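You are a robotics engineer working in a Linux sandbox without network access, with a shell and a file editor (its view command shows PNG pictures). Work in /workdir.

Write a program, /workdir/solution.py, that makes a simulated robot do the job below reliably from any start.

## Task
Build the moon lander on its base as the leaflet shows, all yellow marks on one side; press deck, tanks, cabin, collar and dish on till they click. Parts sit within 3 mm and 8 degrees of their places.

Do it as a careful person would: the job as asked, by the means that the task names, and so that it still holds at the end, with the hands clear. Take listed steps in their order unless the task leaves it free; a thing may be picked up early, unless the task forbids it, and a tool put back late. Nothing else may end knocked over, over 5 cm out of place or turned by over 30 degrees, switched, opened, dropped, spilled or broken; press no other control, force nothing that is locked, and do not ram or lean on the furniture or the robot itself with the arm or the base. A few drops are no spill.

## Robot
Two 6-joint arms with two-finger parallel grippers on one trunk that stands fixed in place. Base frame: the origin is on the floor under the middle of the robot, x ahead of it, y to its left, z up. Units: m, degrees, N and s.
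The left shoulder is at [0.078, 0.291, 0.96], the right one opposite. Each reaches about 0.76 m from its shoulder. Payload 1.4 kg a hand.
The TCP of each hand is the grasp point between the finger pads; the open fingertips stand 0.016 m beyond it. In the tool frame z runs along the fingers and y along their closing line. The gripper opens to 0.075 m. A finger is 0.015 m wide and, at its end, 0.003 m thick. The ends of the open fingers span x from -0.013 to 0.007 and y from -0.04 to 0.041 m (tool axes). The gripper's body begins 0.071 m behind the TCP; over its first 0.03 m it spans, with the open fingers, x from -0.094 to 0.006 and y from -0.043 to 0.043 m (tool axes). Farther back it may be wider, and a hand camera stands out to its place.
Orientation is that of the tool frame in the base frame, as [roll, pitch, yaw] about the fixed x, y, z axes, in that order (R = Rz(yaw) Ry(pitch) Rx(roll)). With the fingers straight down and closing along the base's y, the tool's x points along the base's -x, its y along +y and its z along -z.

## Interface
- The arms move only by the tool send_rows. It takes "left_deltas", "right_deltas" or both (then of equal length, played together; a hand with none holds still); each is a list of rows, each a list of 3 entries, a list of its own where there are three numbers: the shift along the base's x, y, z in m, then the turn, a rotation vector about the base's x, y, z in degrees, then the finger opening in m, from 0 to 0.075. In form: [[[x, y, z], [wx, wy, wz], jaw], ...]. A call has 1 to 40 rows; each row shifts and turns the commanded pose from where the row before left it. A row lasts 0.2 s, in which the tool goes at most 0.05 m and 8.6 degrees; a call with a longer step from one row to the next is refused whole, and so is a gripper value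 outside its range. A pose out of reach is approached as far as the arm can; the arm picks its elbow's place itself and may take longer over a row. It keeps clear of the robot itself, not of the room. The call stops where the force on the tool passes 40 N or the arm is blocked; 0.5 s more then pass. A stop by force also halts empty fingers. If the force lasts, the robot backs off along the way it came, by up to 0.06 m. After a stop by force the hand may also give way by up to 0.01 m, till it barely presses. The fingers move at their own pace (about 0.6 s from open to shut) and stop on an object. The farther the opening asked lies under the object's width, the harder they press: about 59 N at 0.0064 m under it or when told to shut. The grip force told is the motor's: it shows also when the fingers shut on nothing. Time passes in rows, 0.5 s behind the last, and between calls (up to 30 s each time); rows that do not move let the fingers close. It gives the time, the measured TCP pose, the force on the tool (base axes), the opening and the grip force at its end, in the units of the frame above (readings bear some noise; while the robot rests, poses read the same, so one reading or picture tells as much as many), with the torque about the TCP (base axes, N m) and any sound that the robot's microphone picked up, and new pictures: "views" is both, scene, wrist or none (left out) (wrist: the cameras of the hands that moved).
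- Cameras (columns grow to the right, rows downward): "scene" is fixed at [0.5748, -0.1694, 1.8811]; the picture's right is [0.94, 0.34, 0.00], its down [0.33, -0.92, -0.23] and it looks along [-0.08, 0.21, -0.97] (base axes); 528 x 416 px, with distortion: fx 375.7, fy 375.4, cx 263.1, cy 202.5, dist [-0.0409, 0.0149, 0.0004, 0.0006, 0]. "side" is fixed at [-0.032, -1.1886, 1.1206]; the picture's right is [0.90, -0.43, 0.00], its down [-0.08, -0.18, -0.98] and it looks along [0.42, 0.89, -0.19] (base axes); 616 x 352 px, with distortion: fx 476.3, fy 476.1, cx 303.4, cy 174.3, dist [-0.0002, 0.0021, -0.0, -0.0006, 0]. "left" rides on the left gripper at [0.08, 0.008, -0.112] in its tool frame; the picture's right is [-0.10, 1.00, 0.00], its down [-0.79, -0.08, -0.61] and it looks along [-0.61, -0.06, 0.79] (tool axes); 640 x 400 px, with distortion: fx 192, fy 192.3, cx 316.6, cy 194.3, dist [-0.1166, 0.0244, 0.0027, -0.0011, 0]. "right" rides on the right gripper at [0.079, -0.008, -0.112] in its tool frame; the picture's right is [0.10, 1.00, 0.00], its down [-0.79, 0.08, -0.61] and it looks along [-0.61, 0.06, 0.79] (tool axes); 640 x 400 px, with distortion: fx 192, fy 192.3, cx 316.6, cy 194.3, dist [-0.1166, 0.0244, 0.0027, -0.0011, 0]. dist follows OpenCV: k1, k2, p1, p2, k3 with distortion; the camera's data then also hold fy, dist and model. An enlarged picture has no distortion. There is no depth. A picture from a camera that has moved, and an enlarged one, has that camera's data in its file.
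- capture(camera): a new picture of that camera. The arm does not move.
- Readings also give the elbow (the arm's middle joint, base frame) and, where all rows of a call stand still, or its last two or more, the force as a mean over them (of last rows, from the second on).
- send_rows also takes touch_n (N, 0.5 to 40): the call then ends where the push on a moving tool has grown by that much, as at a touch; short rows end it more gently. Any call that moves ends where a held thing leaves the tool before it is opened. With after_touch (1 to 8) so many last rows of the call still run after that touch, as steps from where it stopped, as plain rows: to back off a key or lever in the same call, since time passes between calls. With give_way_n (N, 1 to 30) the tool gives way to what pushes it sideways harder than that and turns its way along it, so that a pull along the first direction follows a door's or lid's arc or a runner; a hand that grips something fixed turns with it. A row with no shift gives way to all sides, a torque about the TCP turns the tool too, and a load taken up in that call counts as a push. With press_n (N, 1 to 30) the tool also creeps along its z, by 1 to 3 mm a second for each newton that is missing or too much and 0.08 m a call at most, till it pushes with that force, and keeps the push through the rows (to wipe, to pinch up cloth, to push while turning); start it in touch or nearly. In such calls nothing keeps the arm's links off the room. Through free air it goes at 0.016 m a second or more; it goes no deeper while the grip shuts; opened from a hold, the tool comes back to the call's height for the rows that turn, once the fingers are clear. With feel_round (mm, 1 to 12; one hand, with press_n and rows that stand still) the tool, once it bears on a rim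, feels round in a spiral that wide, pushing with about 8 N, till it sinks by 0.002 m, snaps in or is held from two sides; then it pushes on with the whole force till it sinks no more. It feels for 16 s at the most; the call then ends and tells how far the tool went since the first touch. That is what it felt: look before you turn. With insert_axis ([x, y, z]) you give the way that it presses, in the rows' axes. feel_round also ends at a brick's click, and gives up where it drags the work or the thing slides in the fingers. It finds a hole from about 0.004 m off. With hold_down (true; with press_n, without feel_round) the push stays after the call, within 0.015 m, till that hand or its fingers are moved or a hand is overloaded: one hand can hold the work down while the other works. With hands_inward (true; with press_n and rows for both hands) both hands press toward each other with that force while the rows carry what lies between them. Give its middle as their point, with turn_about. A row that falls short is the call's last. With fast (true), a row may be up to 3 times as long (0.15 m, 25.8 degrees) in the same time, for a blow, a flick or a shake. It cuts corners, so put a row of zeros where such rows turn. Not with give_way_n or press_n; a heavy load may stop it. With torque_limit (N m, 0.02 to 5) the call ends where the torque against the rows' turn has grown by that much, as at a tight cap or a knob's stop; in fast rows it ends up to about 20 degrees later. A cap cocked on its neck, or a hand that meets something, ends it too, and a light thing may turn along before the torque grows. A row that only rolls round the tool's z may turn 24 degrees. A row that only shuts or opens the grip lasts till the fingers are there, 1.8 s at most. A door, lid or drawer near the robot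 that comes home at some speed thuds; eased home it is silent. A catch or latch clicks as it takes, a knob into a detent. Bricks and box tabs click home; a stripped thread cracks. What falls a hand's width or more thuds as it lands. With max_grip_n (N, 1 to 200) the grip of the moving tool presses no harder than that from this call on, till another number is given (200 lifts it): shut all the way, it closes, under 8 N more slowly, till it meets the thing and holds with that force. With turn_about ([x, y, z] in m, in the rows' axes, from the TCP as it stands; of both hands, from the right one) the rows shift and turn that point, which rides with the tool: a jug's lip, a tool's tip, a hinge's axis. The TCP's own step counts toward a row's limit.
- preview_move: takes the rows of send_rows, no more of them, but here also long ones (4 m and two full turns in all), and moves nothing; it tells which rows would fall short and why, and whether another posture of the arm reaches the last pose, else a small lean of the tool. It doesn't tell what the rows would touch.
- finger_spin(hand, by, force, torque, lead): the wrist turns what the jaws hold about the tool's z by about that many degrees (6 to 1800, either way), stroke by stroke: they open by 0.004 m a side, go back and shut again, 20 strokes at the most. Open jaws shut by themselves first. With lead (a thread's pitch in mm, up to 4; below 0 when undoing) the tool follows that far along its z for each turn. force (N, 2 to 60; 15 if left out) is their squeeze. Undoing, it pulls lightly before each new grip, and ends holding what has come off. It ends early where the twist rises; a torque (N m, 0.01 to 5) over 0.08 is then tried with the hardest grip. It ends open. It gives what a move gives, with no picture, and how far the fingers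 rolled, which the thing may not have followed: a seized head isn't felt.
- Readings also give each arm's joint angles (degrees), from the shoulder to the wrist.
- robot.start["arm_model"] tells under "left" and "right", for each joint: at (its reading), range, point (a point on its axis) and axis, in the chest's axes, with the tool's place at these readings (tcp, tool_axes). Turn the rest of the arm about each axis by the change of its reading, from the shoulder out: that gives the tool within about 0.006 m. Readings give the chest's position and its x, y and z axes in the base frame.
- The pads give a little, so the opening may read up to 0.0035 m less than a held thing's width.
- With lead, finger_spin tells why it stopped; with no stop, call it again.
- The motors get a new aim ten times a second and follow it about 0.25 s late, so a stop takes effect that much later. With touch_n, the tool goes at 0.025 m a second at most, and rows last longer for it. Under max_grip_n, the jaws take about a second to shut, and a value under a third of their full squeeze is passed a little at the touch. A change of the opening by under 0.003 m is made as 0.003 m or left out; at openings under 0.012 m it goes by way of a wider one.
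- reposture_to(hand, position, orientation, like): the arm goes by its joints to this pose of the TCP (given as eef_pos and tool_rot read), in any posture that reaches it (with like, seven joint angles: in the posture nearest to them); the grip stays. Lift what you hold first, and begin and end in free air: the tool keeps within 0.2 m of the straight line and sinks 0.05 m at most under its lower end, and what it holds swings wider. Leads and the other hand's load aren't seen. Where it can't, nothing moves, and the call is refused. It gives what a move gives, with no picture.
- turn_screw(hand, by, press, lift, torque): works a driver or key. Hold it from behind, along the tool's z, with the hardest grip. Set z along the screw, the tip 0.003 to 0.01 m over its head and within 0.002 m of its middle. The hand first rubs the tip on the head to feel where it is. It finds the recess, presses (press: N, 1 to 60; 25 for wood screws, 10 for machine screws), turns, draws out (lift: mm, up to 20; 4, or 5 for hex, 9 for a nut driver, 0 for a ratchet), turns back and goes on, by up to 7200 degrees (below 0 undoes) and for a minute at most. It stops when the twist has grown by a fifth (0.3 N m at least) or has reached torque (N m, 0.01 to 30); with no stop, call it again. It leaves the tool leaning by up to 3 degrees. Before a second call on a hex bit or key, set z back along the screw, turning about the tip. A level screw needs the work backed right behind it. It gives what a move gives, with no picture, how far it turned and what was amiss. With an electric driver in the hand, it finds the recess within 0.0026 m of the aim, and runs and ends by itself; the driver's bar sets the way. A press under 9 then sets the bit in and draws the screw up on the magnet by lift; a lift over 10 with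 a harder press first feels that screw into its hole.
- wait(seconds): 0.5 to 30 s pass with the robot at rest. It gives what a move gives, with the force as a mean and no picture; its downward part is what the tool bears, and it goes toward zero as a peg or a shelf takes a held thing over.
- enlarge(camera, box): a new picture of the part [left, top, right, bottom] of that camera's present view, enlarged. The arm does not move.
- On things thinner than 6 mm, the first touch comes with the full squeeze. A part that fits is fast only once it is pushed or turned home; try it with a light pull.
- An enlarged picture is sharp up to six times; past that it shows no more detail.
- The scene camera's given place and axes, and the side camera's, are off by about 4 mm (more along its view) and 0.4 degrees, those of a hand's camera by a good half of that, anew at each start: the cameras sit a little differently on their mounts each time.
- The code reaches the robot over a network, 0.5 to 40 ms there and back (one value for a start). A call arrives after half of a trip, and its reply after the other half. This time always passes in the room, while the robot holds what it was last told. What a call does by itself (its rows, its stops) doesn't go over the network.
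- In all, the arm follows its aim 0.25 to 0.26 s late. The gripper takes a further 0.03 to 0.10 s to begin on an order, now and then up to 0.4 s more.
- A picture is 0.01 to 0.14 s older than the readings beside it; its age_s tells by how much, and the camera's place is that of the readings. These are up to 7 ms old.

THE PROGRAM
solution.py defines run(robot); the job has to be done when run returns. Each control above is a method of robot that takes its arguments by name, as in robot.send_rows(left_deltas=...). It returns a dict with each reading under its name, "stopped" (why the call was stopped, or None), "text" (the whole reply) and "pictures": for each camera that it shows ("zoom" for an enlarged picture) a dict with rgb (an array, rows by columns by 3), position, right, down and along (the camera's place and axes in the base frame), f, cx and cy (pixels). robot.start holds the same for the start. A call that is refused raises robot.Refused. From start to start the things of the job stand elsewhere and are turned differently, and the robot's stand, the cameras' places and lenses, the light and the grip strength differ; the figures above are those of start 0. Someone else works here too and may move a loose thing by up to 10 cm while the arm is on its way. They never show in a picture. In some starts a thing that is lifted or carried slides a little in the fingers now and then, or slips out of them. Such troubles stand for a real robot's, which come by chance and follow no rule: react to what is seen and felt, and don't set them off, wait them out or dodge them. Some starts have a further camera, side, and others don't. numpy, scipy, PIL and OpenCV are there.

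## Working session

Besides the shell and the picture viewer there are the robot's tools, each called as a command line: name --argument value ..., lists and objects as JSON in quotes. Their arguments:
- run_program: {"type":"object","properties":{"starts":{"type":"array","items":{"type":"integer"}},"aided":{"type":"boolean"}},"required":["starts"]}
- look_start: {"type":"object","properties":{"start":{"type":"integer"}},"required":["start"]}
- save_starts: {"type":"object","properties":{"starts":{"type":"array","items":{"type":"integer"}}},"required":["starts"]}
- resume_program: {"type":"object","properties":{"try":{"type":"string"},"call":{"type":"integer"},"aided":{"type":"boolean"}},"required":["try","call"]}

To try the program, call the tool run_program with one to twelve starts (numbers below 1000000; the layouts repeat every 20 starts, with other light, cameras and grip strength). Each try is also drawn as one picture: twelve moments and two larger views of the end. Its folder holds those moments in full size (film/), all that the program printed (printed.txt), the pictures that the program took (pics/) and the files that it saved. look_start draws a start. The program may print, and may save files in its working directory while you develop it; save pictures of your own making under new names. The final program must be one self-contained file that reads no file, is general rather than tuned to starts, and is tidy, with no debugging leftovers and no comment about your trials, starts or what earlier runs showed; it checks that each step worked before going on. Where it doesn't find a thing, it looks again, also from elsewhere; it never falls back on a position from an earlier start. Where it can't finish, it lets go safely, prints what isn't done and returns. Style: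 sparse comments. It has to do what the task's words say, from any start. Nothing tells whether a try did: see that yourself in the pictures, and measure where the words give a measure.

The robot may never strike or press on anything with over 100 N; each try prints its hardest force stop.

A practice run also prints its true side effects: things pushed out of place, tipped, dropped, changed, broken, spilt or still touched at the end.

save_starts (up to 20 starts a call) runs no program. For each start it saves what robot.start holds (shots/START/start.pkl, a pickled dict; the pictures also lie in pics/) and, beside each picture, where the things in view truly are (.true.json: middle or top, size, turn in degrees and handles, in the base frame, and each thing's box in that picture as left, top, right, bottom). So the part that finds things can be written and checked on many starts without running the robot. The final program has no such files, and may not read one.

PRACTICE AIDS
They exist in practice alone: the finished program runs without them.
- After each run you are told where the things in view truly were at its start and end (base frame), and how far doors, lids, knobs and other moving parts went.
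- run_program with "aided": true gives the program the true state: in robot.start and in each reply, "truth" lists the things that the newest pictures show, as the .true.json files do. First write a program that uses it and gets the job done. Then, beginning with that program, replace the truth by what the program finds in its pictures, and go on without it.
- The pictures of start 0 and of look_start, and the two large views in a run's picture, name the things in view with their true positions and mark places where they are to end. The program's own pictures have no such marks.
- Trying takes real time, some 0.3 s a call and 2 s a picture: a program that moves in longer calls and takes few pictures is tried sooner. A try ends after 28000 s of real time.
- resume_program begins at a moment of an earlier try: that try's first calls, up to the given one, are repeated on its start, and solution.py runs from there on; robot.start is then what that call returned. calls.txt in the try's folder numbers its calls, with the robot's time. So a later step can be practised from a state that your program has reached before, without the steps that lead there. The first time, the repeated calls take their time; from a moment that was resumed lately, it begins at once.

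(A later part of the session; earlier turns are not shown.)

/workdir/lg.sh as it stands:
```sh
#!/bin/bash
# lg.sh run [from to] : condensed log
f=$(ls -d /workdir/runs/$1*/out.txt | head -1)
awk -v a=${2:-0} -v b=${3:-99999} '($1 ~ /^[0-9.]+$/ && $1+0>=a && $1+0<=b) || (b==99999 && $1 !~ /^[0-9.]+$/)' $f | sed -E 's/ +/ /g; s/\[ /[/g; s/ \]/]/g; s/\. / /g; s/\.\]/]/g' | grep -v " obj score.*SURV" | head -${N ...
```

```bash
cd /workdir && for d in runs/026_*; do echo $d snaps $(grep -c "snap" $d/out.txt) $(tail -1 $d/out.txt); grep -E "HITCH|NOTE" $d/out.txt | cut -c1-200; done
```

```text
runs/026_start107 snaps 8 1340.3 cpu 135 real 1922 MB 432
   6.1 NOTE survey 16 loose []
 102.2   NOTE sunk 0 along -2.4 across 0.2 above -2.5 slide 0.4
 169.2   NOTE sunk 0 along 0.0 across 0.4 above 0.9 slide 0.28
 173.0   NOTE sunk 1 along -0.3 across 0.1 above -4.5 slide 0.28
 227.8   NOTE sunk 0 along -0.3 across -0.1 above -4.6 slide 0.44
 295.4   NOTE sunk 0 along -0.4 across 0.1 above -5.4 slide 0.42
 384.6   NOTE sunk 0 along -0.1 across 0.2 above -4.5 slide 0.49
 486.8   NOTE sunk 0 along -0.7 across -0.2 above 0.5 slide 0.47
 490.2   NOTE sunk 1 along -0.4 across 0.2 above -9.6 slide 0.47
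 585.8   NOTE sunk 0 along -0.2 across -0.1 above -5.0 slide 0.49
 643.9   NOTE sunk 0 along -0.4 across -0.1 above -5.5 slide 0.42
 653.0   NOTE withdraw [17.  9.  9.] [3.2 3.4 3.4]
 710.2   NOTE sunk 0 along -0.4 across -0.2 above -1.4 slide 0.36
 713.7   NOTE sunk 1 along 0.0 across -0.1 above -6.8 slide 0.36
 760.9   NOTE sunk 0 along -0.3 across 0.0 above -4.3 slide 0.41
 869.5   NOTE sunk 0 along 0.4 across -0.6 above -4.5 slide 0.47
 977.8   NOTE sunk 0 along -2.1 across -0.4 above -0.3 slide 0.46
 980.1   NOTE sunk 1 along -1.5 across -0.4 above -0.3 slide 0.46
 982.4   NOTE sunk 2 along -0.1 across -0.2 above -7.0 slide 0.46
1070.9   NOTE sunk 0 along 0.2 across 0.5 above -1.1 slide 0.01
1074.3   NOTE sunk 1 along 0.1 across 0.3 above -10.8 slide 0.01
1079.7   NOTE withdraw [398. 329. 172.] [-5.2 -4.9 -0. ]
1171.0   NOTE sunk 0 along 0.5 across -0.1 above -8.1 slide 0.06
1176.3   NOTE withdraw [161. 169.  97.] [-3.4 -2.6  0.9]
1232.7   NOTE sunk 0 along 0.1 across -0.1 above -5.4 slide 0.46
1283.0   NOTE sunk 0 along -2.8 across 0.1 above -0.1 slide 0.46
1285.3   NOTE sunk 1 along -2.7 across 0.1 above -0.1 slide 0.46
1287.6   NOTE sunk 2 along -2.7 across 0.1 above -0.1 slide 0.46
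1289.9   NOTE sunk 3 along -2.6 across 0.1 above -0.1 slide 0.46
1295.4   NOTE sunk 0 along -2.3 across 0.0 above -0.1 slide 0.46
1297.7   NOTE sunk 1 along 0.4 across 0.1 above -5.9 slide 0.46
runs/026_start108 snaps 8 1158.8 cpu 156 real 1823 MB 434
   7.6 NOTE survey 16 loose []
 104.3   NOTE sunk 0 along -2.1 across 0.4 above -4.2 slide 0.1
 158.5   NOTE sunk 0 along -0.4 across 0.1 above -5.4 slide 0.11
 223.3   NOTE sunk 0 along -0.6 across 0.4 above -3.7 slide 0.08
 274.4   NOTE sunk 0 along -0.6 across -0.1 above -7.1 slide 0.25
 322.5   NOTE sunk 0 along 0.5 across 0.1 above -4.1 slide 0.05
 417.2   NOTE sunk 0 along -0.3 across 0.2 above -0.8 slide 0.23
 420.6   NOTE sunk 1 along 0.0 across 0.2 above -9.2 slide 0.23
 461.5 HITCH send < follow < travel < set_down < advance < <lambda> < persist the right arm was stopped
 470.6   NOTE base 0.82 [ 0.1 -0.   0.  -0.   0.   0.1]
 470.6 NOTE survey 10 loose []
 558.3   NOTE sunk 0 along -0.3 across -0.3 above -5.1 slide 0.14
 610.8   NOTE sunk 0 along -0.5 across -0.0 above -6.6 slide 0.3
 619.1   NOTE withdraw [20. 14. 15.] [3.  3.1 3. ]
 636.8 HITCH inspect < pick < advance < <lambda> < persist the white tank is not where it was
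 647.1   NOTE base 0.82 [ 0.1 -0.   0.   0.  -0.   0. ]
 647.1 NOTE survey 8 loose []
 693.8   NOTE sunk 0 along -0.3 across 0.2 above -6.0 slide 0.3
 702.1   NOTE withdraw [16. 12. 13.] [3.2 3.2 3.2]
 746.8   NOTE sunk 0 along -0.8 across 0.2 above -6.3 slide 0.34
 809.8   NOTE sunk 0 along -2.2 across -0.3 above -0.1 slide 0.24
 812.1   NOTE sunk 1 along -2.1 across -0.4 above -0.1 slide 0.24
 814.3   NOTE sunk 2 along -2.1 across -0.3 above -0.1 slide 0.24
 816.6   NOTE sunk 3 along -2.1 across -0.3 above -0.2 slide 0.24
 821.9   NOTE sunk 0 along -2.2 across -0.2 above -0.1 slide 0.24
 824.1   NOTE sunk 1 along -2.2 across -0.3 above -0.2 slide 0.24
 826.4   NOTE sunk 2 along -2.1 across -0.3 above -0.2 slide 0.24
 828.6   NOTE sunk 3 along -2.1 across -0.3 above -0.2 slide 0.24
 840.1   NOTE sunk 0 along -0.1 across 0.2 above -6.9 slide 0.24
 904.3   NOTE sunk 0 along -0.4 across 0.0 above -6.6 slide 0.21
 961.5   NOTE sunk 0 along -0.3 across 0.2 above -7.6 slide 0.22
1013.2   NOTE sunk 0 along -0.3 across -0.1 above -5.0 slide 0.19
1062.4   NOTE sunk 0 along -0.8 across 0.1 above -0.8 slide 0.24
1065.7   NOTE sunk 1 along 0.1 across -0.1 above -5.7 slide 0.24
1072.0   NOTE withdraw [18. 16. 15.] [3.  3.1 3.1]
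1116.9   NOTE sunk 0 along 0.1 across 0.5 above -1.2 slide 0.23
1120.3   NOTE sunk 1 along 0.2 across 0.1 above -5.7 slide 0.23
1126.9   NOTE withdraw [31. 29. 29.] [2.5 2.6 2.5]
runs/026_start109 snaps 8 1204.0 cpu 144 real 1754 MB 435
   7.6 NOTE survey 16 loose []
  58.4 HITCH inspect < pick < advance < <lambda> < persist the bell is not where it was
  68.8   NOTE base 0.84 [-0. -0.  0. -0.  0. -0.]
  68.8 NOTE survey 16 loose []
 128.7   NOTE sunk 0 along -3.3 across 0.2 above -12.5 slide 0.26
 182.7   NOTE sunk 0 along -0.4 across -0.1 above -4.7 slide 0.08
 243.6   NOTE sunk 0 along -0.7 across -0.3 above -7.8 slide 0.43
 300.6   NOTE sunk 0 along -0.3 across -0.1 above -7.7 slide 0.35
 389.4   NOTE sunk 0 along 0.3 across -0.0 above -5.5 slide 0.48
 487.2   NOTE sunk 0 along -0.3 across -0.4 above -4.8 slide 0.49
 596.6   NOTE sunk 0 along -0.5 across 0.5 above 0.2 slide 0.46
 600.2   NOTE sunk 1 along 0.3 across 0.3 above -10.1 slide 0.46
 666.2   NOTE sunk 0 along -0.6 across 0.1 above -6.6 slide 0.3
 673.6   NOTE withdraw [21. 17. 15.] [3.1 3.1 3.1]
 724.3   NOTE sunk 0 along -0.1 across -0.3 above -1.4 slide 0.37
 727.8   NOTE sunk 1 along 0.1 across -0.1 above -6.8 slide 0.37
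 734.3   NOTE withdraw [16. 12. 11.] [3.2 3.3 3.3]
 776.3   NOTE sunk 0 along -0.4 across 0.6 above -0.9 slide 0.37
 779.7   NOTE sunk 1 along 0.1 across -0.1 above -6.8 slide 0.37
 788.0   NOTE withdraw [35. 32. 31.] [2.4 2.3 2.3]
 837.2   NOTE sunk 0 along -0.2 across 0.0 above -3.8 slide 0.45
 931.1   NOTE sunk 0 along -0.6 across -0.0 above -1.4 slide 0.31
 934.6   NOTE sunk 1 along 0.3 across -0.2 above -7.3 slide 0.31
 982.2   NOTE sunk 0 along -0.3 across -0.1 above -4.5 slide 0.43
1048.6   NOTE sunk 0 along -1.4 across -0.7 above 0.2 slide 0.39
1052.0   NOTE sunk 1 along -0.1 across 0.2 above -10.6 slide 0.39
1109.6   NOTE sunk 0 along -0.0 across 0.4 above -1.1 slide 0.37
1113.1   NOTE sunk 1 along 0.3 across 0.0 above -5.8 slide 0.37
1119.7   NOTE withdraw [11.  8.  8.] [3.4 3.4 3.4]
1159.5   NOTE sunk 0 along 0.0 across 0.4 above -1.3 slide 0.35
1162.9   NOTE sunk 1 along 0.3 across 0.1 above -5.8 slide 0.35
runs/026_start110 snaps 8 1194.6 cpu 137 real 1753 MB 440
   6.3 NOTE survey 16 loose []
 108.4   NOTE sunk 0 along -2.9 across -0.6 above -8.9 slide 0.28
 179.9   NOTE sunk 0 along -0.6 across 0.2 above 0.1 slide 0.08
 184.2   NOTE sunk 1 along -0.6 across 0.0 above -4.9 slide 0.08
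 244.2   NOTE sunk 0 along -0.5 across -0.1 above -1.2 slide 0.32
 248.1   NOTE sunk 1 along -0.0 across 0.1 above -13.4 slide 0.32
 310.8   NOTE sunk 0 along -0.4 across -0.1 above -7.0 slide 0.36
 316.2   NOTE withdraw [21. 19. 16.] [2.9 2.9 3. ]
 397.9   NOTE sunk 0 along 0.2 across -0.5 above -4.1 slide 0.48
 496.8   NOTE sunk 0 along -0.5 across 0.0 above -4.1 slide 0.49
 615.5   NOTE sunk 0 along -0.3 across 0.2 above -1.5 slide 0.43
 665.4   NOTE sunk 0 along -0.7 across -0.3 above -5.5 slide 0.32
 721.8   NOTE sunk 0 along -0.6 across -0.3 above -2.7 slide 0.29
 730.2   NOTE withdraw [24. 22. 20.] [2.9 2.9 2.8]
 778.7   NOTE sunk 0 along -0.4 across -0.2 above -3.6 slide 0.48
 787.2   NOTE withdraw [86. 68. 61.] [1.4 1.5 1.4]
 836.8   NOTE sunk 0 along -0.4 across -0.1 above -1.2 slide 0.41
 840.2   NOTE sunk 1 along -0.2 across 0.4 above -7.8 slide 0.41
 890.7   NOTE sunk 0 along -0.0 across -0.0 above -5.4 slide 0.46
 988.8   NOTE sunk 0 along -0.6 across 0.5 above -5.7 slide 0.36
1055.7   NOTE sunk 0 along -0.2 across -0.1 above -4.3 slide 0.42
1106.9   NOTE sunk 0 along -0.3 across 0.2 above -2.3 slide 0.36
1154.3   NOTE sunk 0 along -1.4 across 0.7 above -0.0 slide 0.4
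1157.7   NOTE sunk 1 along -0.0 across 0.0 above -7.1 slide 0.4
runs/026_start111 snaps 8 1124.2 cpu 126 real 1689 MB 430
   6.4 NOTE survey 16 loose [('cabin', 1.03)]
  93.4   NOTE sunk 0 along -1.4 across 0.0 above -4.0 slide 0.07
 142.0   NOTE sunk 0 along -0.1 across -0.2 above -4.5 slide 0.18
 190.3   NOTE sunk 0 along -0.6 across 0.2 above -5.5 slide 0.07
 244.9   NOTE sunk 0 along -0.6 across 0.1 above -6.9 slide 0.17
 330.9   NOTE sunk 0 along -0.3 across -0.0 above -4.8 slide 0.1
 429.1   NOTE sunk 0 along -0.3 across -0.3 above -5.0 slide 0.46
 518.7   NOTE sunk 0 along -0.3 across -0.3 above 0.1 slide 0.21
 522.1   NOTE sunk 1 along 0.0 across 0.3 above -9.0 slide 0.21
 571.4   NOTE sunk 0 along -0.6 across 0.1 above -5.2 slide 0.25
 620.5   NOTE sunk 0 along -0.4 across 0.8 above -1.1 slide 0.1
 623.9   NOTE sunk 1 along 0.2 across 0.3 above -6.7 slide 0.1
 675.1   NOTE sunk 0 along -0.7 across 0.3 above -6.5 slide 0.29
 721.7   NOTE sunk 0 along -0.1 across 0.2 above -5.3 slide 0.1
 812.5   NOTE sunk 0 along -0.1 across -0.5 above -7.2 slide 0.04
 875.8   NOTE sunk 0 along -1.6 across 0.6 above 0.2 slide 0.42
 879.2   NOTE sunk 1 along 0.4 across -0.0 above -10.6 slide 0.42
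 951.8   NOTE sunk 0 along -0.5 across 0.3 above -9.0 slide 0.24
1023.8   NOTE sunk 0 along -0.4 across -0.2 above -5.2 slide 0.38
1081.5   NOTE sunk 0 along -1.7 across 0.2 above -0.0 slide 0.38
1085.2   NOTE sunk 1 along 0.0 across -0.0 above -7.0 slide 0.38
runs/026_start112 snaps 8 1240.9 cpu 137 real 1888 MB 443
   6.2 NOTE survey 16 loose []
  88.7   NOTE sunk 0 along -2.6 across 0.4 above -8.0 slide 0.11
 151.5   NOTE sunk 0 along -0.3 across -0.2 above -4.5 slide 0.11
 206.9   NOTE sunk 0 along -0.5 across 0.0 above -5.5 slide 0.39
 260.5   NOTE sunk 0 along 0.0 across 0.4 above -6.2 slide 0.16
 306.7   NOTE sunk 0 along -0.3 across -0.3 above -8.3 slide 0.22
 384.6   NOTE sunk 0 along -1.6 across 0.8 above 1.3 slide 0.46
 388.0   NOTE sunk 1 along 0.3 across 0.2 above -9.7 slide 0.46
 395.0 NOTE straighten 5.9
 414.5   NOTE withdraw [20. 17. 17.] [2.4 2.4 2.4]
 546.7   NOTE sunk 0 along -0.5 across -0.0 above -3.1 slide 0.18
 595.3   NOTE sunk 0 along -0.5 across 0.0 above -6.3 slide 0.3
 603.7   NOTE withdraw [20. 17. 15.] [3.  2.9 3. ]
 661.9   NOTE sunk 0 along -1.4 across -0.1 above -0.6 slide 0.39
 665.3   NOTE sunk 1 along 0.2 across -0.4 above -6.7 slide 0.39
 729.1   NOTE sunk 0 along -0.5 across 0.0 above -6.5 slide 0.23
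 797.9   NOTE sunk 0 along -1.0 across -2.1 above 3.5 slide 0.47
 800.6   NOTE sunk 1 along 2.3 across -3.0 above 6.7 slide 0.47
 803.3   NOTE sunk 2 along 1.2 across -2.0 above 0.2 slide 0.47
 826.5   NOTE sunk 0 along -1.6 across -1.1 above -0.0 slide 0.47
 830.0   NOTE sunk 1 along -1.6 across -1.1 above -0.0 slide 0.47
 832.4   NOTE sunk 2 along -1.5 across -1.1 above -0.0 slide 0.47
 835.8   NOTE sunk 3 along 0.5 across 0.1 above -6.3 slide 0.47
 842.7   NOTE withdraw [81. 59. 50.] [1.4 1.4 1.4]
 941.8   NOTE sunk 0 along -0.3 across 0.2 above -6.5 slide 0.12
 994.0   NOTE sunk 0 along -0.5 across -0.4 above -6.5 slide 0.19
1090.3   NOTE sunk 0 along -0.4 across -0.4 above -0.6 slide 0.44
1093.7   NOTE sunk 1 along 0.1 across 0.1 above -10.6 slide 0.44
1146.2   NOTE sunk 0 along -0.3 across -0.0 above -5.5 slide 0.22
1197.9   NOTE sunk 0 along -0.3 across -0.1 above -5.4 slide 0.2
runs/026_start126 snaps 8 1387.7 cpu 186 real 2074 MB 451
   6.4 NOTE survey 16 loose []
 101.1   NOTE sunk 0 along -2.2 across 0.6 above -9.5 slide 0.21
 166.7   NOTE sunk 0 along -0.3 across -0.4 above -5.1 slide 0.08
 218.2   NOTE sunk 0 along -0.2 across 0.2 above -6.3 slide 0.47
 269.4   NOTE sunk 0 along -0.4 across 0.2 above -3.8 slide 0.24
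 418.1   NOTE sunk 0 along -0.3 across -0.4 above -5.9 slide 0.25
 518.5   NOTE sunk 0 along -0.3 across 0.4 above -4.9 slide 0.48
 559.4 HITCH send < follow < travel < set_down < advance < <lambda> < persist the right arm was stopped
 568.0   NOTE base 0.78 [0.1 0.1 0.  0.  0.  0. ]
 568.0 NOTE survey 10 loose []
 602.4 HITCH inspect < pick < advance < <lambda> < persist the leg is not where it was
 614.6   NOTE base 0.78 [ 0.1  0.   0.   0.  -0.   0.1]
 614.6 NOTE survey 10 loose []
 642.5 HITCH inspect < pick < advance < <lambda> < persist the leg is not where it was
 654.6   NOTE base 0.78 [ 0.1  0.   0.   0.  -0.   0.1]
 654.6 NOTE survey 10 loose []
 748.3   NOTE sunk 0 along -0.5 across -0.1 above -7.2 slide 0.24
 804.8   NOTE sunk 0 along -0.3 across 0.1 above -4.6 slide 0.42
 863.3   NOTE sunk 0 along -1.2 across -0.7 above -1.4 slide 0.47
 866.8   NOTE sunk 1 along 0.0 across -0.5 above -7.2 slide 0.47
 875.3   NOTE withdraw [97. 95. 89.] [1.3 1.3 1.3]
 973.4   NOTE sunk 0 along 0.7 across 0.4 above -3.4 slide 0.25
1035.2   NOTE sunk 0 along 1.4 across 0.1 above -1.9 slide 0.49
1097.9   NOTE sunk 0 along -1.2 across 0.7 above -0.1 slide 0.45
1101.4   NOTE sunk 1 along 0.6 across -0.4 above -7.1 slide 0.45
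1169.6   NOTE sunk 0 along -2.1 across 0.3 above 0.5 slide 0.38
1172.0   NOTE sunk 1 along -1.2 across 0.3 above 0.2 slide 0.38
1174.3   NOTE sunk 2 along -1.1 across 0.3 above 0.2 slide 0.38
1177.9   NOTE sunk 3 along 0.0 across -0.1 above -10.7 slide 0.38
1235.6   NOTE sunk 0 along -0.2 across -0.9 above -1.3 slide 0.31
1239.2   NOTE sunk 1 along -0.5 across -0.4 above -10.7 slide 0.31
1292.3   NOTE sunk 0 along -0.3 across 0.1 above -5.5 slide 0.31
1343.2   NOTE sunk 0 along -0.3 across 0.1 above -5.5 slide 0.3
```

View /workdir/runs/026_start126/film.png

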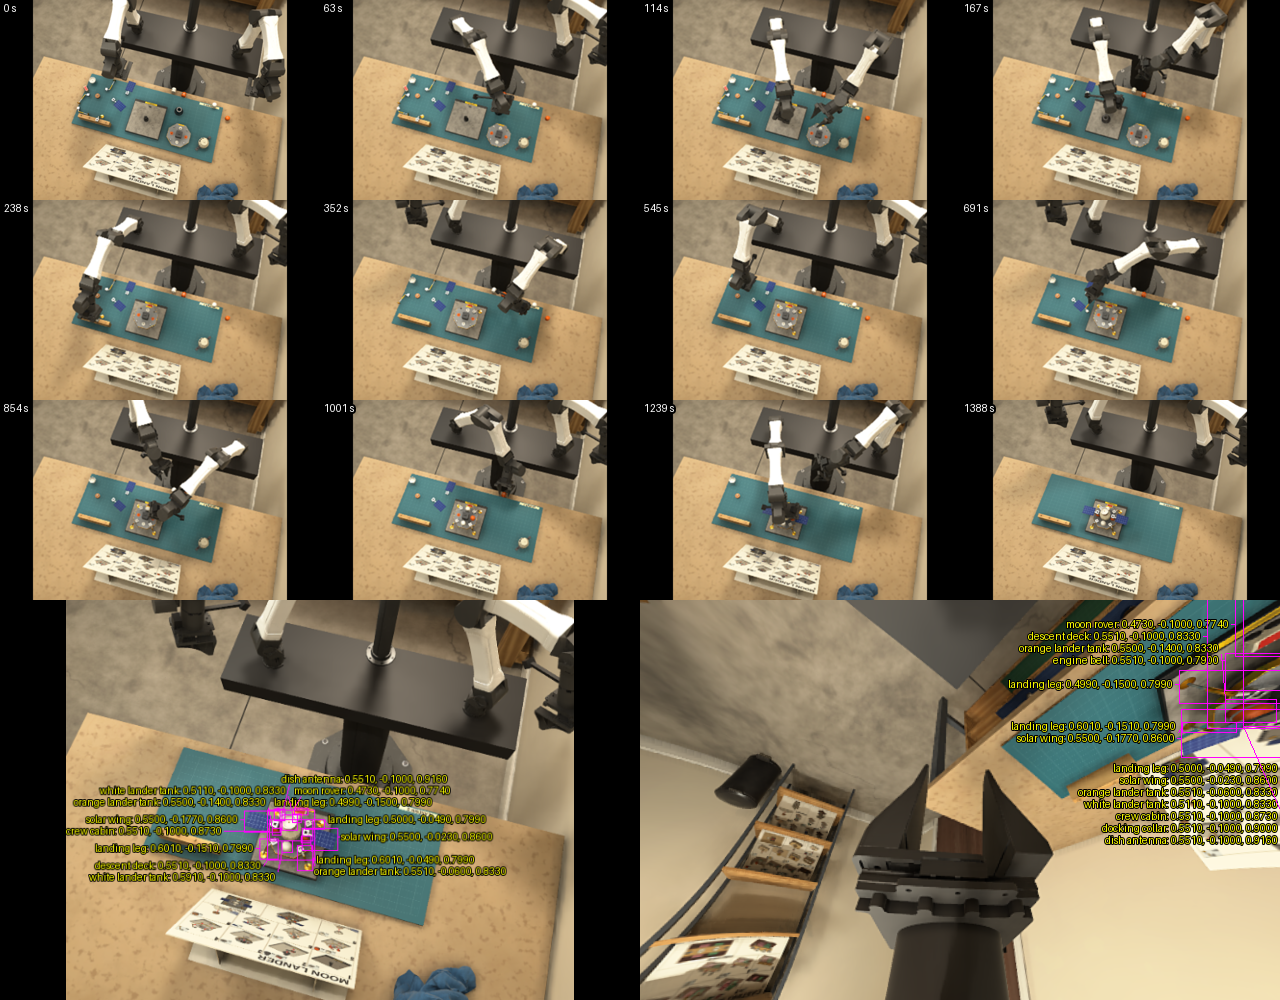

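```bash
cd /workdir && N=40 ./lg.sh 026_start108 440 475 | cut -c1-260; echo; N=60 ./lg.sh 026_start126 540 660 | cut -c1-260
```

```text
 443.3 follow left step [-91.38 -84.66 73.75 14.32 5.73 8.4] miss [-0.1 0.16 -1.08 -0.07 -0.09 -0.22]
 443.3 route right spare 1.2 rows 24 [0 0] [0 0]
 449.4 follow right step [36.6 66.65 -22.23 -32.56 -13.25 110.97] miss [-0.12 0.02 0.37 -0.35 -0.14 0.08]
 450.1 fit#207 mat+base+rack+deck cam score 0.36 n 1544 strain 3.9 [-0.7 0.3 2.9] [0.6 -0.1 0.2]
 450.1 fit#208 mat+base+rack+deck cam score 0.36 n 1544 strain 0.7 [-0.8 -0.1 3] [0.7 -0.1 0.2]
 450.1 fit#209 leg obj score 0.60 n 240 strain 0.1 [-0.1 -0.5 -0.5] [-0.8 0.3 -0.4]
 452.4 follow right step [0.36 1.76 0.79 -2.74 1.58 0.66] miss [-0.03 -0.05 0.15 0.09 -0.2 -0.12]
 452.4 settle [1.1 -0.8 0] [-0.2 -0.1 -0.1]
 454.3 follow right step [0.02 2.11 0.58 -2.88 0.2 0.11] miss [-0.02 0.17 -0.4 0.4 0.02 -0.11]
 454.3 fit#210 leg obj score 0.62 n 230 strain 1.4 [-0.3 1.4 1.2] [0.3 0.8 0.2]
 454.3 settle [-0.8 1.7 -2.2] [0.3 0.7 0.2]
 455.9 follow right step [0.18 0.31 0 0 0 0] miss [-0.01 -0.2 -0.07 0.02 -0.05 -0.1]
 455.9 settle [-0.9 0.4 -1.7] [0.3 0.7 -0.1]
 457.0 closed on 13.2 of 13.8
 458.8 follow right step [0.03 -4.13 -1.82 5.94 0 0.03] miss [-0.06 0.09 0.05 -0.23 -0.07 -0.13]
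 458.8 fit#211 leg obj score 0.53 n 244 strain 0.7 [0.1 0.1 -1.1] [-0.7 -0.1 0.5]
 458.8 == leg set down right 9.5 q [57 57 69 52 87 64] grip [-2 14 7] [-0 -1 0] [0 -0 -1] call 375
 458.8 route right spare -0.8 rows 34 [-20 0] [0 -22]
 460.8 REPLY send_rows stopped in row 5 (right hand): the held thing left the tool; the commanded pose is now the measured one ['stopped in row 5 (right hand): the held t
 461.5 HITCH send < follow < travel < set_down < advance < <lambda> < persist the right arm was stopped
 465.2 follow right step [-0 -3.5 -2.82 6.31 0 -0] miss [0.19 0.01 0.33 -0.38 -0.09 0.1]
 465.2 route right spare 2.0 rows 23 [0 0] [0 0]
 470.6 follow right step [-20.91 -62.87 24.94 26.95 11.78 -111.26] miss [0.43 -0.59 0.28 -0.7 -0.22 1.07]
 470.6 fit#212 mat cam score 0.59 n 9115 strain 5.0 [7.5 -7.9 -1.6] [0.4 0.3 -0.1]
 470.6 fit#213 base obj score 0.82 n 845 strain 0.0 [0.1 -0 0] [-0 0 0]
 470.6 NOTE base 0.82 [0.1 -0 0 -0 0 0.1]
 470.6 found cabin 1.57 [0.72 0.85 0] [0.84 0.23 -0.15 0.24 0.2] [1.57]
 470.6 found wing 1.78 [0.81 0.97 0] [0.66 1.27 0.23 0.18 1.25 0.21 0.12 0.46] [1.78]
 470.6 found wing 1.78 [0.81 0.97 0] [0.66 0.23 0.18 1.25 0.21 0.12 0.46] [1.78]
 470.6 found dish 1.8 [0.86 0.95 0] [-0.17 -0.14 0.16 1.08 0.56 -0.05 0.8 0.37 0.37] [1.8]
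 470.6 found orange tank 1.56 [0.8 0.76 0] [-0.27 -0.33 -0.34 0.83 -0.13 -0.23 0.8 -0.08 -0.29 -0.3] [1.56]
 470.6 found orange tank 1.54 [0.79 0.75 0] [-0.27 -0.33 -0.34 -0.13 -0.23 0.8 -0.08 -0.29 -0.3] [1.54]
 470.6 found white tank 1.83 [0.84 0.98 0] [-0.22 -0.27 0.15 0.8 -0.11 0.94 0.36 0.35] [1.83]
 470.6 found white tank 1.37 [0.92 0.9 0.45] [-0.22 -0.27 0.15 0.8 -0.11 0.36 0.35] [1.37]
 470.6 found collar 1.56 [0.78 0.78 0] [-0.15 -0.11 -0.21 0.84 -0.04] [1.56]
 470.6 found leg 1.24 [0.64 0.68 0.08] [-0.11 -0.07 0.64 0.05 0.04] [1.24]
 470.6 NOTE survey 10 loose []
 470.6 == leg pick right 11.5 q [-24 51 82 37 79 43] grip [24 11 -10] [0 -1 -0.1] [-0.9 0 -0.3] call 406
 470.6 route right spare 2.0 rows 27 [0 0] [0 0]

 544.7 follow right step [46.61 55.27 -5.69 -38.26 0.77 -1.61] miss [-0.1 0.58 -0.03 0.21 -0.01 -0.01]
 545.4 fit#192 mat+base+rack+deck cam score 0.57 n 1862 strain 1.8 [0.5 0.9 0] [0.3 0 -0.3]
 545.4 fit#193 leg obj score 0.72 n 263 strain 0.1 [-0.3 -0.4 0.2] [-1.3 0.1 -0.7]
 547.6 follow right step [0.72 0.96 1.43 -3.38 1.67 0.94] miss [0.07 -0.04 0.27 -0.28 0.05 0.02]
 547.6 settle [0.5 -0.3 0.7] [0.1 0.1 -0]
 549.5 follow right step [-0.08 2.49 0.74 -3.19 -0.05 -0.03] miss [0.02 -0.13 0.22 -0.23 0.04 -0.03]
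 549.5 fit#194 leg obj score 0.68 n 315 strain 1.6 [0.4 0.1 -1.2] [1.5 -1.4 0.1]
 549.5 settle [0.1 -0.2 -4.6] [1.6 -1.4 0]
 551.2 follow right step [-1.06 -0.2 1.58 -2.5 -1.97 0] miss [0.27 -0.49 0.15 -0.14 0.07 -0.05]
 551.2 settle [-1.5 -1.1 -2.2] [0.1 0.5 0.7]
 552.8 follow right step [-0.22 0.42 0 0 0 0] miss [0.21 0.1 -0.02 0 0.01 -0.02]
 552.8 settle [0.2 -1.2 0.6] [0 -0 0.7]
 553.9 closed on 4.8 of 4.1
 555.7 follow right step [0.01 -4.76 -2.1 6.9 0 0.01] miss [0.12 -0.33 0.76 -0.37 0.11 0.02]
 555.7 fit#195 leg obj score 0.67 n 147 strain 1.2 [-0.8 -0.7 -0.7] [-0.1 2.2 -1.6]
 555.7 == leg set down right 11.7 q [44 60 63 56 95 90] grip [32 10 -35] [-0 -1 0.1] [1 0 0.3] call 422
 555.7 route right spare 2.0 rows 22 [0 0] [0 -22]
 558.6 REPLY send_rows stopped in row 7 (right hand): the held thing left the tool; the commanded pose is now the measured one ['stopped in row 7 (right hand): the held t
 559.4 HITCH send < follow < travel < set_down < advance < <lambda> < persist the right arm was stopped
 563.3 follow right step [-0 -1.68 -5.53 7.22 -0 -0] miss [-0.05 -0.26 0.97 -0.44 -0.01 -0.11]
 563.3 route right spare 2.0 rows 20 [0 0] [0 0]
 568.0 follow right step [-70.28 -54.23 30.96 22.07 -2.4 -39.53] miss [-0.06 -0.27 -0.84 0.01 0.22 0.32]
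 568.0 fit#196 mat cam score 0.55 n 9115 strain 0.2 [1.5 0.8 2.1] [-0 -0 -0.1]
 568.0 fit#197 base obj score 0.78 n 989 strain 0.0 [0.1 0.1 0] [0 0 0]
 568.0 NOTE base 0.78 [0.1 0.1 0 0 0 0]
 568.0 found cabin 1.65 [0.69 0.96 0] [1.01 0.2 0.19 0.24] [1.65]
 568.0 found wing 1.79 [0.81 0.98 0] [0.6 0.2 1 1.24 1.22 0.27 0.24 0.76] [1.79]
 568.0 found wing 1.78 [0.83 0.95 0] [0.6 0.2 1 1.22 0.27 0.24 0.76] [1.78]
 568.0 found dish 1.72 [0.78 0.93 0] [-0.15 0.44 0.35 1.08 0.48 0.67] [1.72]
 568.0 found orange tank 1.6 [0.75 0.85 0] [-0.32 -0.34 -0.05 -0.28 -0.47 0.84 -0.24 0.7 -0.11] [1.6]
 568.0 found orange tank 1.44 [0.73 0.71 0] [-0.32 -0.34 -0.05 -0.28 -0.47 -0.24 0.7 -0.11] [1.44]
 568.0 found white tank 1.47 [0.74 0.72 0] [-0.25 -0.29 0.49 0.35 0.01 0.69 0.83] [0.37, 1.27, 1.47]
 568.0 found white tank 1.27 [0.69 0.58 0] [-0.25 -0.29 0.49 0.35 0.01 0.69 0.37] [0.37, 0.22, 1.27, 0.37]
 568.0 found collar 1.48 [0.76 0.72 0] [-0.12 -0.26 0.22 -0.11 0.79 -0.24 -0.06 -0.04] [1.48]
 568.0 found leg 1.3 [0.65 0.73 0.08] [-0.09 -0.19 0.29 0.75 0.12] [1.3]
 568.0 NOTE survey 10 loose []
 568.0 == leg pick left 14.5 q [58 75 50 7 120 -12] grip [42 -7 -59] [-0.3 0.4 0.9] [-0.9 -0.5 0] call 450
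 568.0 route left spare 2.0 rows 35 [0 0] [0 -8]
 595.4 follow left step [112.62 96.12 -63.43 -63.57 29.52 -13.24] miss [0.18 -1.3 2.81 -3.14 -0.46 -0.65]
 596.1 fit#198 mat+base+rack+deck cam score 0.69 n 923 strain 12.8 [-0.1 1 -7.2] [0.6 -0 -0.5]
 596.1 fit#199 leg obj score 0.65 n 265 strain 8.4 [-3.1 1.8 -3.1] [-5.7 -2.7 0.1]
 599.1 follow left step [-0.25 -0.59 10.66 -14.97 0.33 2.05] miss [-0.05 0.32 0.81 -0.05 0.13 0.05]
 599.1 settle [2 -4.8 8.6] [-0.9 -0.5 -0.2]
 600.8 follow left step [0.19 -0.28 -0.85 0 0 0] miss [-0.01 0.26 -0.46 -0.06 -0.03 -0.06]
 600.8 settle [-0.9 1.2 -0.3] [0.2 0.2 -0.1]
 602.4 follow left step [-0.02 0.53 0.25 -0.49 -0.16 0.01] miss [0 0.61 -0.41 0.05 0.19 0.03]
 602.4 fit#200 leg obj score 0.21 n 49 strain 8.0 [-0.8 0.1 -3.3] [-0.3 -2.9 0.1]
 602.4 fit#201 leg obj score 0.19 n 36 strain 3.1 [2.1 1.3 -3.4] [0.1 -2.6 -4.5]
 602.4 HITCH inspect < pick < advance < <lambda> < persist the leg is not where it was
 605.5 follow left step [-0.02 -4.76 0.98 3.76 -0.01 -0.01] miss [-0.05 0.49 -0.66 0.05 -0.13 -0.08]
 606.4 route left spare 2.0 rows 33 [0 -8] [0 0]
 614.6 follow left step [-113.17 -91.04 52.5 77.38 -30.2 10.99] miss [-0.07 -0.52 -0.53 -0.65 0.29 0.55]
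 614.6 fit#202 mat cam score 0.56 n 9115 strain 0.2 [1.4 0.8 2.1] [-0 -0 -0.1]
 614.6 fit#203 base obj score 0.78 n 989 strain 0.0 [0.1 0 0] [0 -0 0]
 614.6 NOTE base 0.78 [0.1 0 0 0 -0 0.1]
 614.6 found cabin 1.66 [0.7 0.96 0] [1.01 0.19 0.19 0.24] [1.66]
 614.6 found wing 1.79 [0.82 0.98 0] [0.61 0.2 0.98 1.24 1.2 0.28 0.25 0.76] [1.79]
 614.6 found wing 1.78 [0.84 0.95 0] [0.61 0.2 0.98 1.2 0.28 0.25 0.76] [1.78]
 614.6 found dish 1.72 [0.79 0.93 0] [-0.15 0.48 0.38 1.08 0.49 0.68] [1.72]
 614.6 found orange tank 1.55 [0.69 0.86 0] [-0.31 -0.35 -0.04 -0.28 -0.46 0.84 -0.25 0.71 -0.11] [1.55]
```

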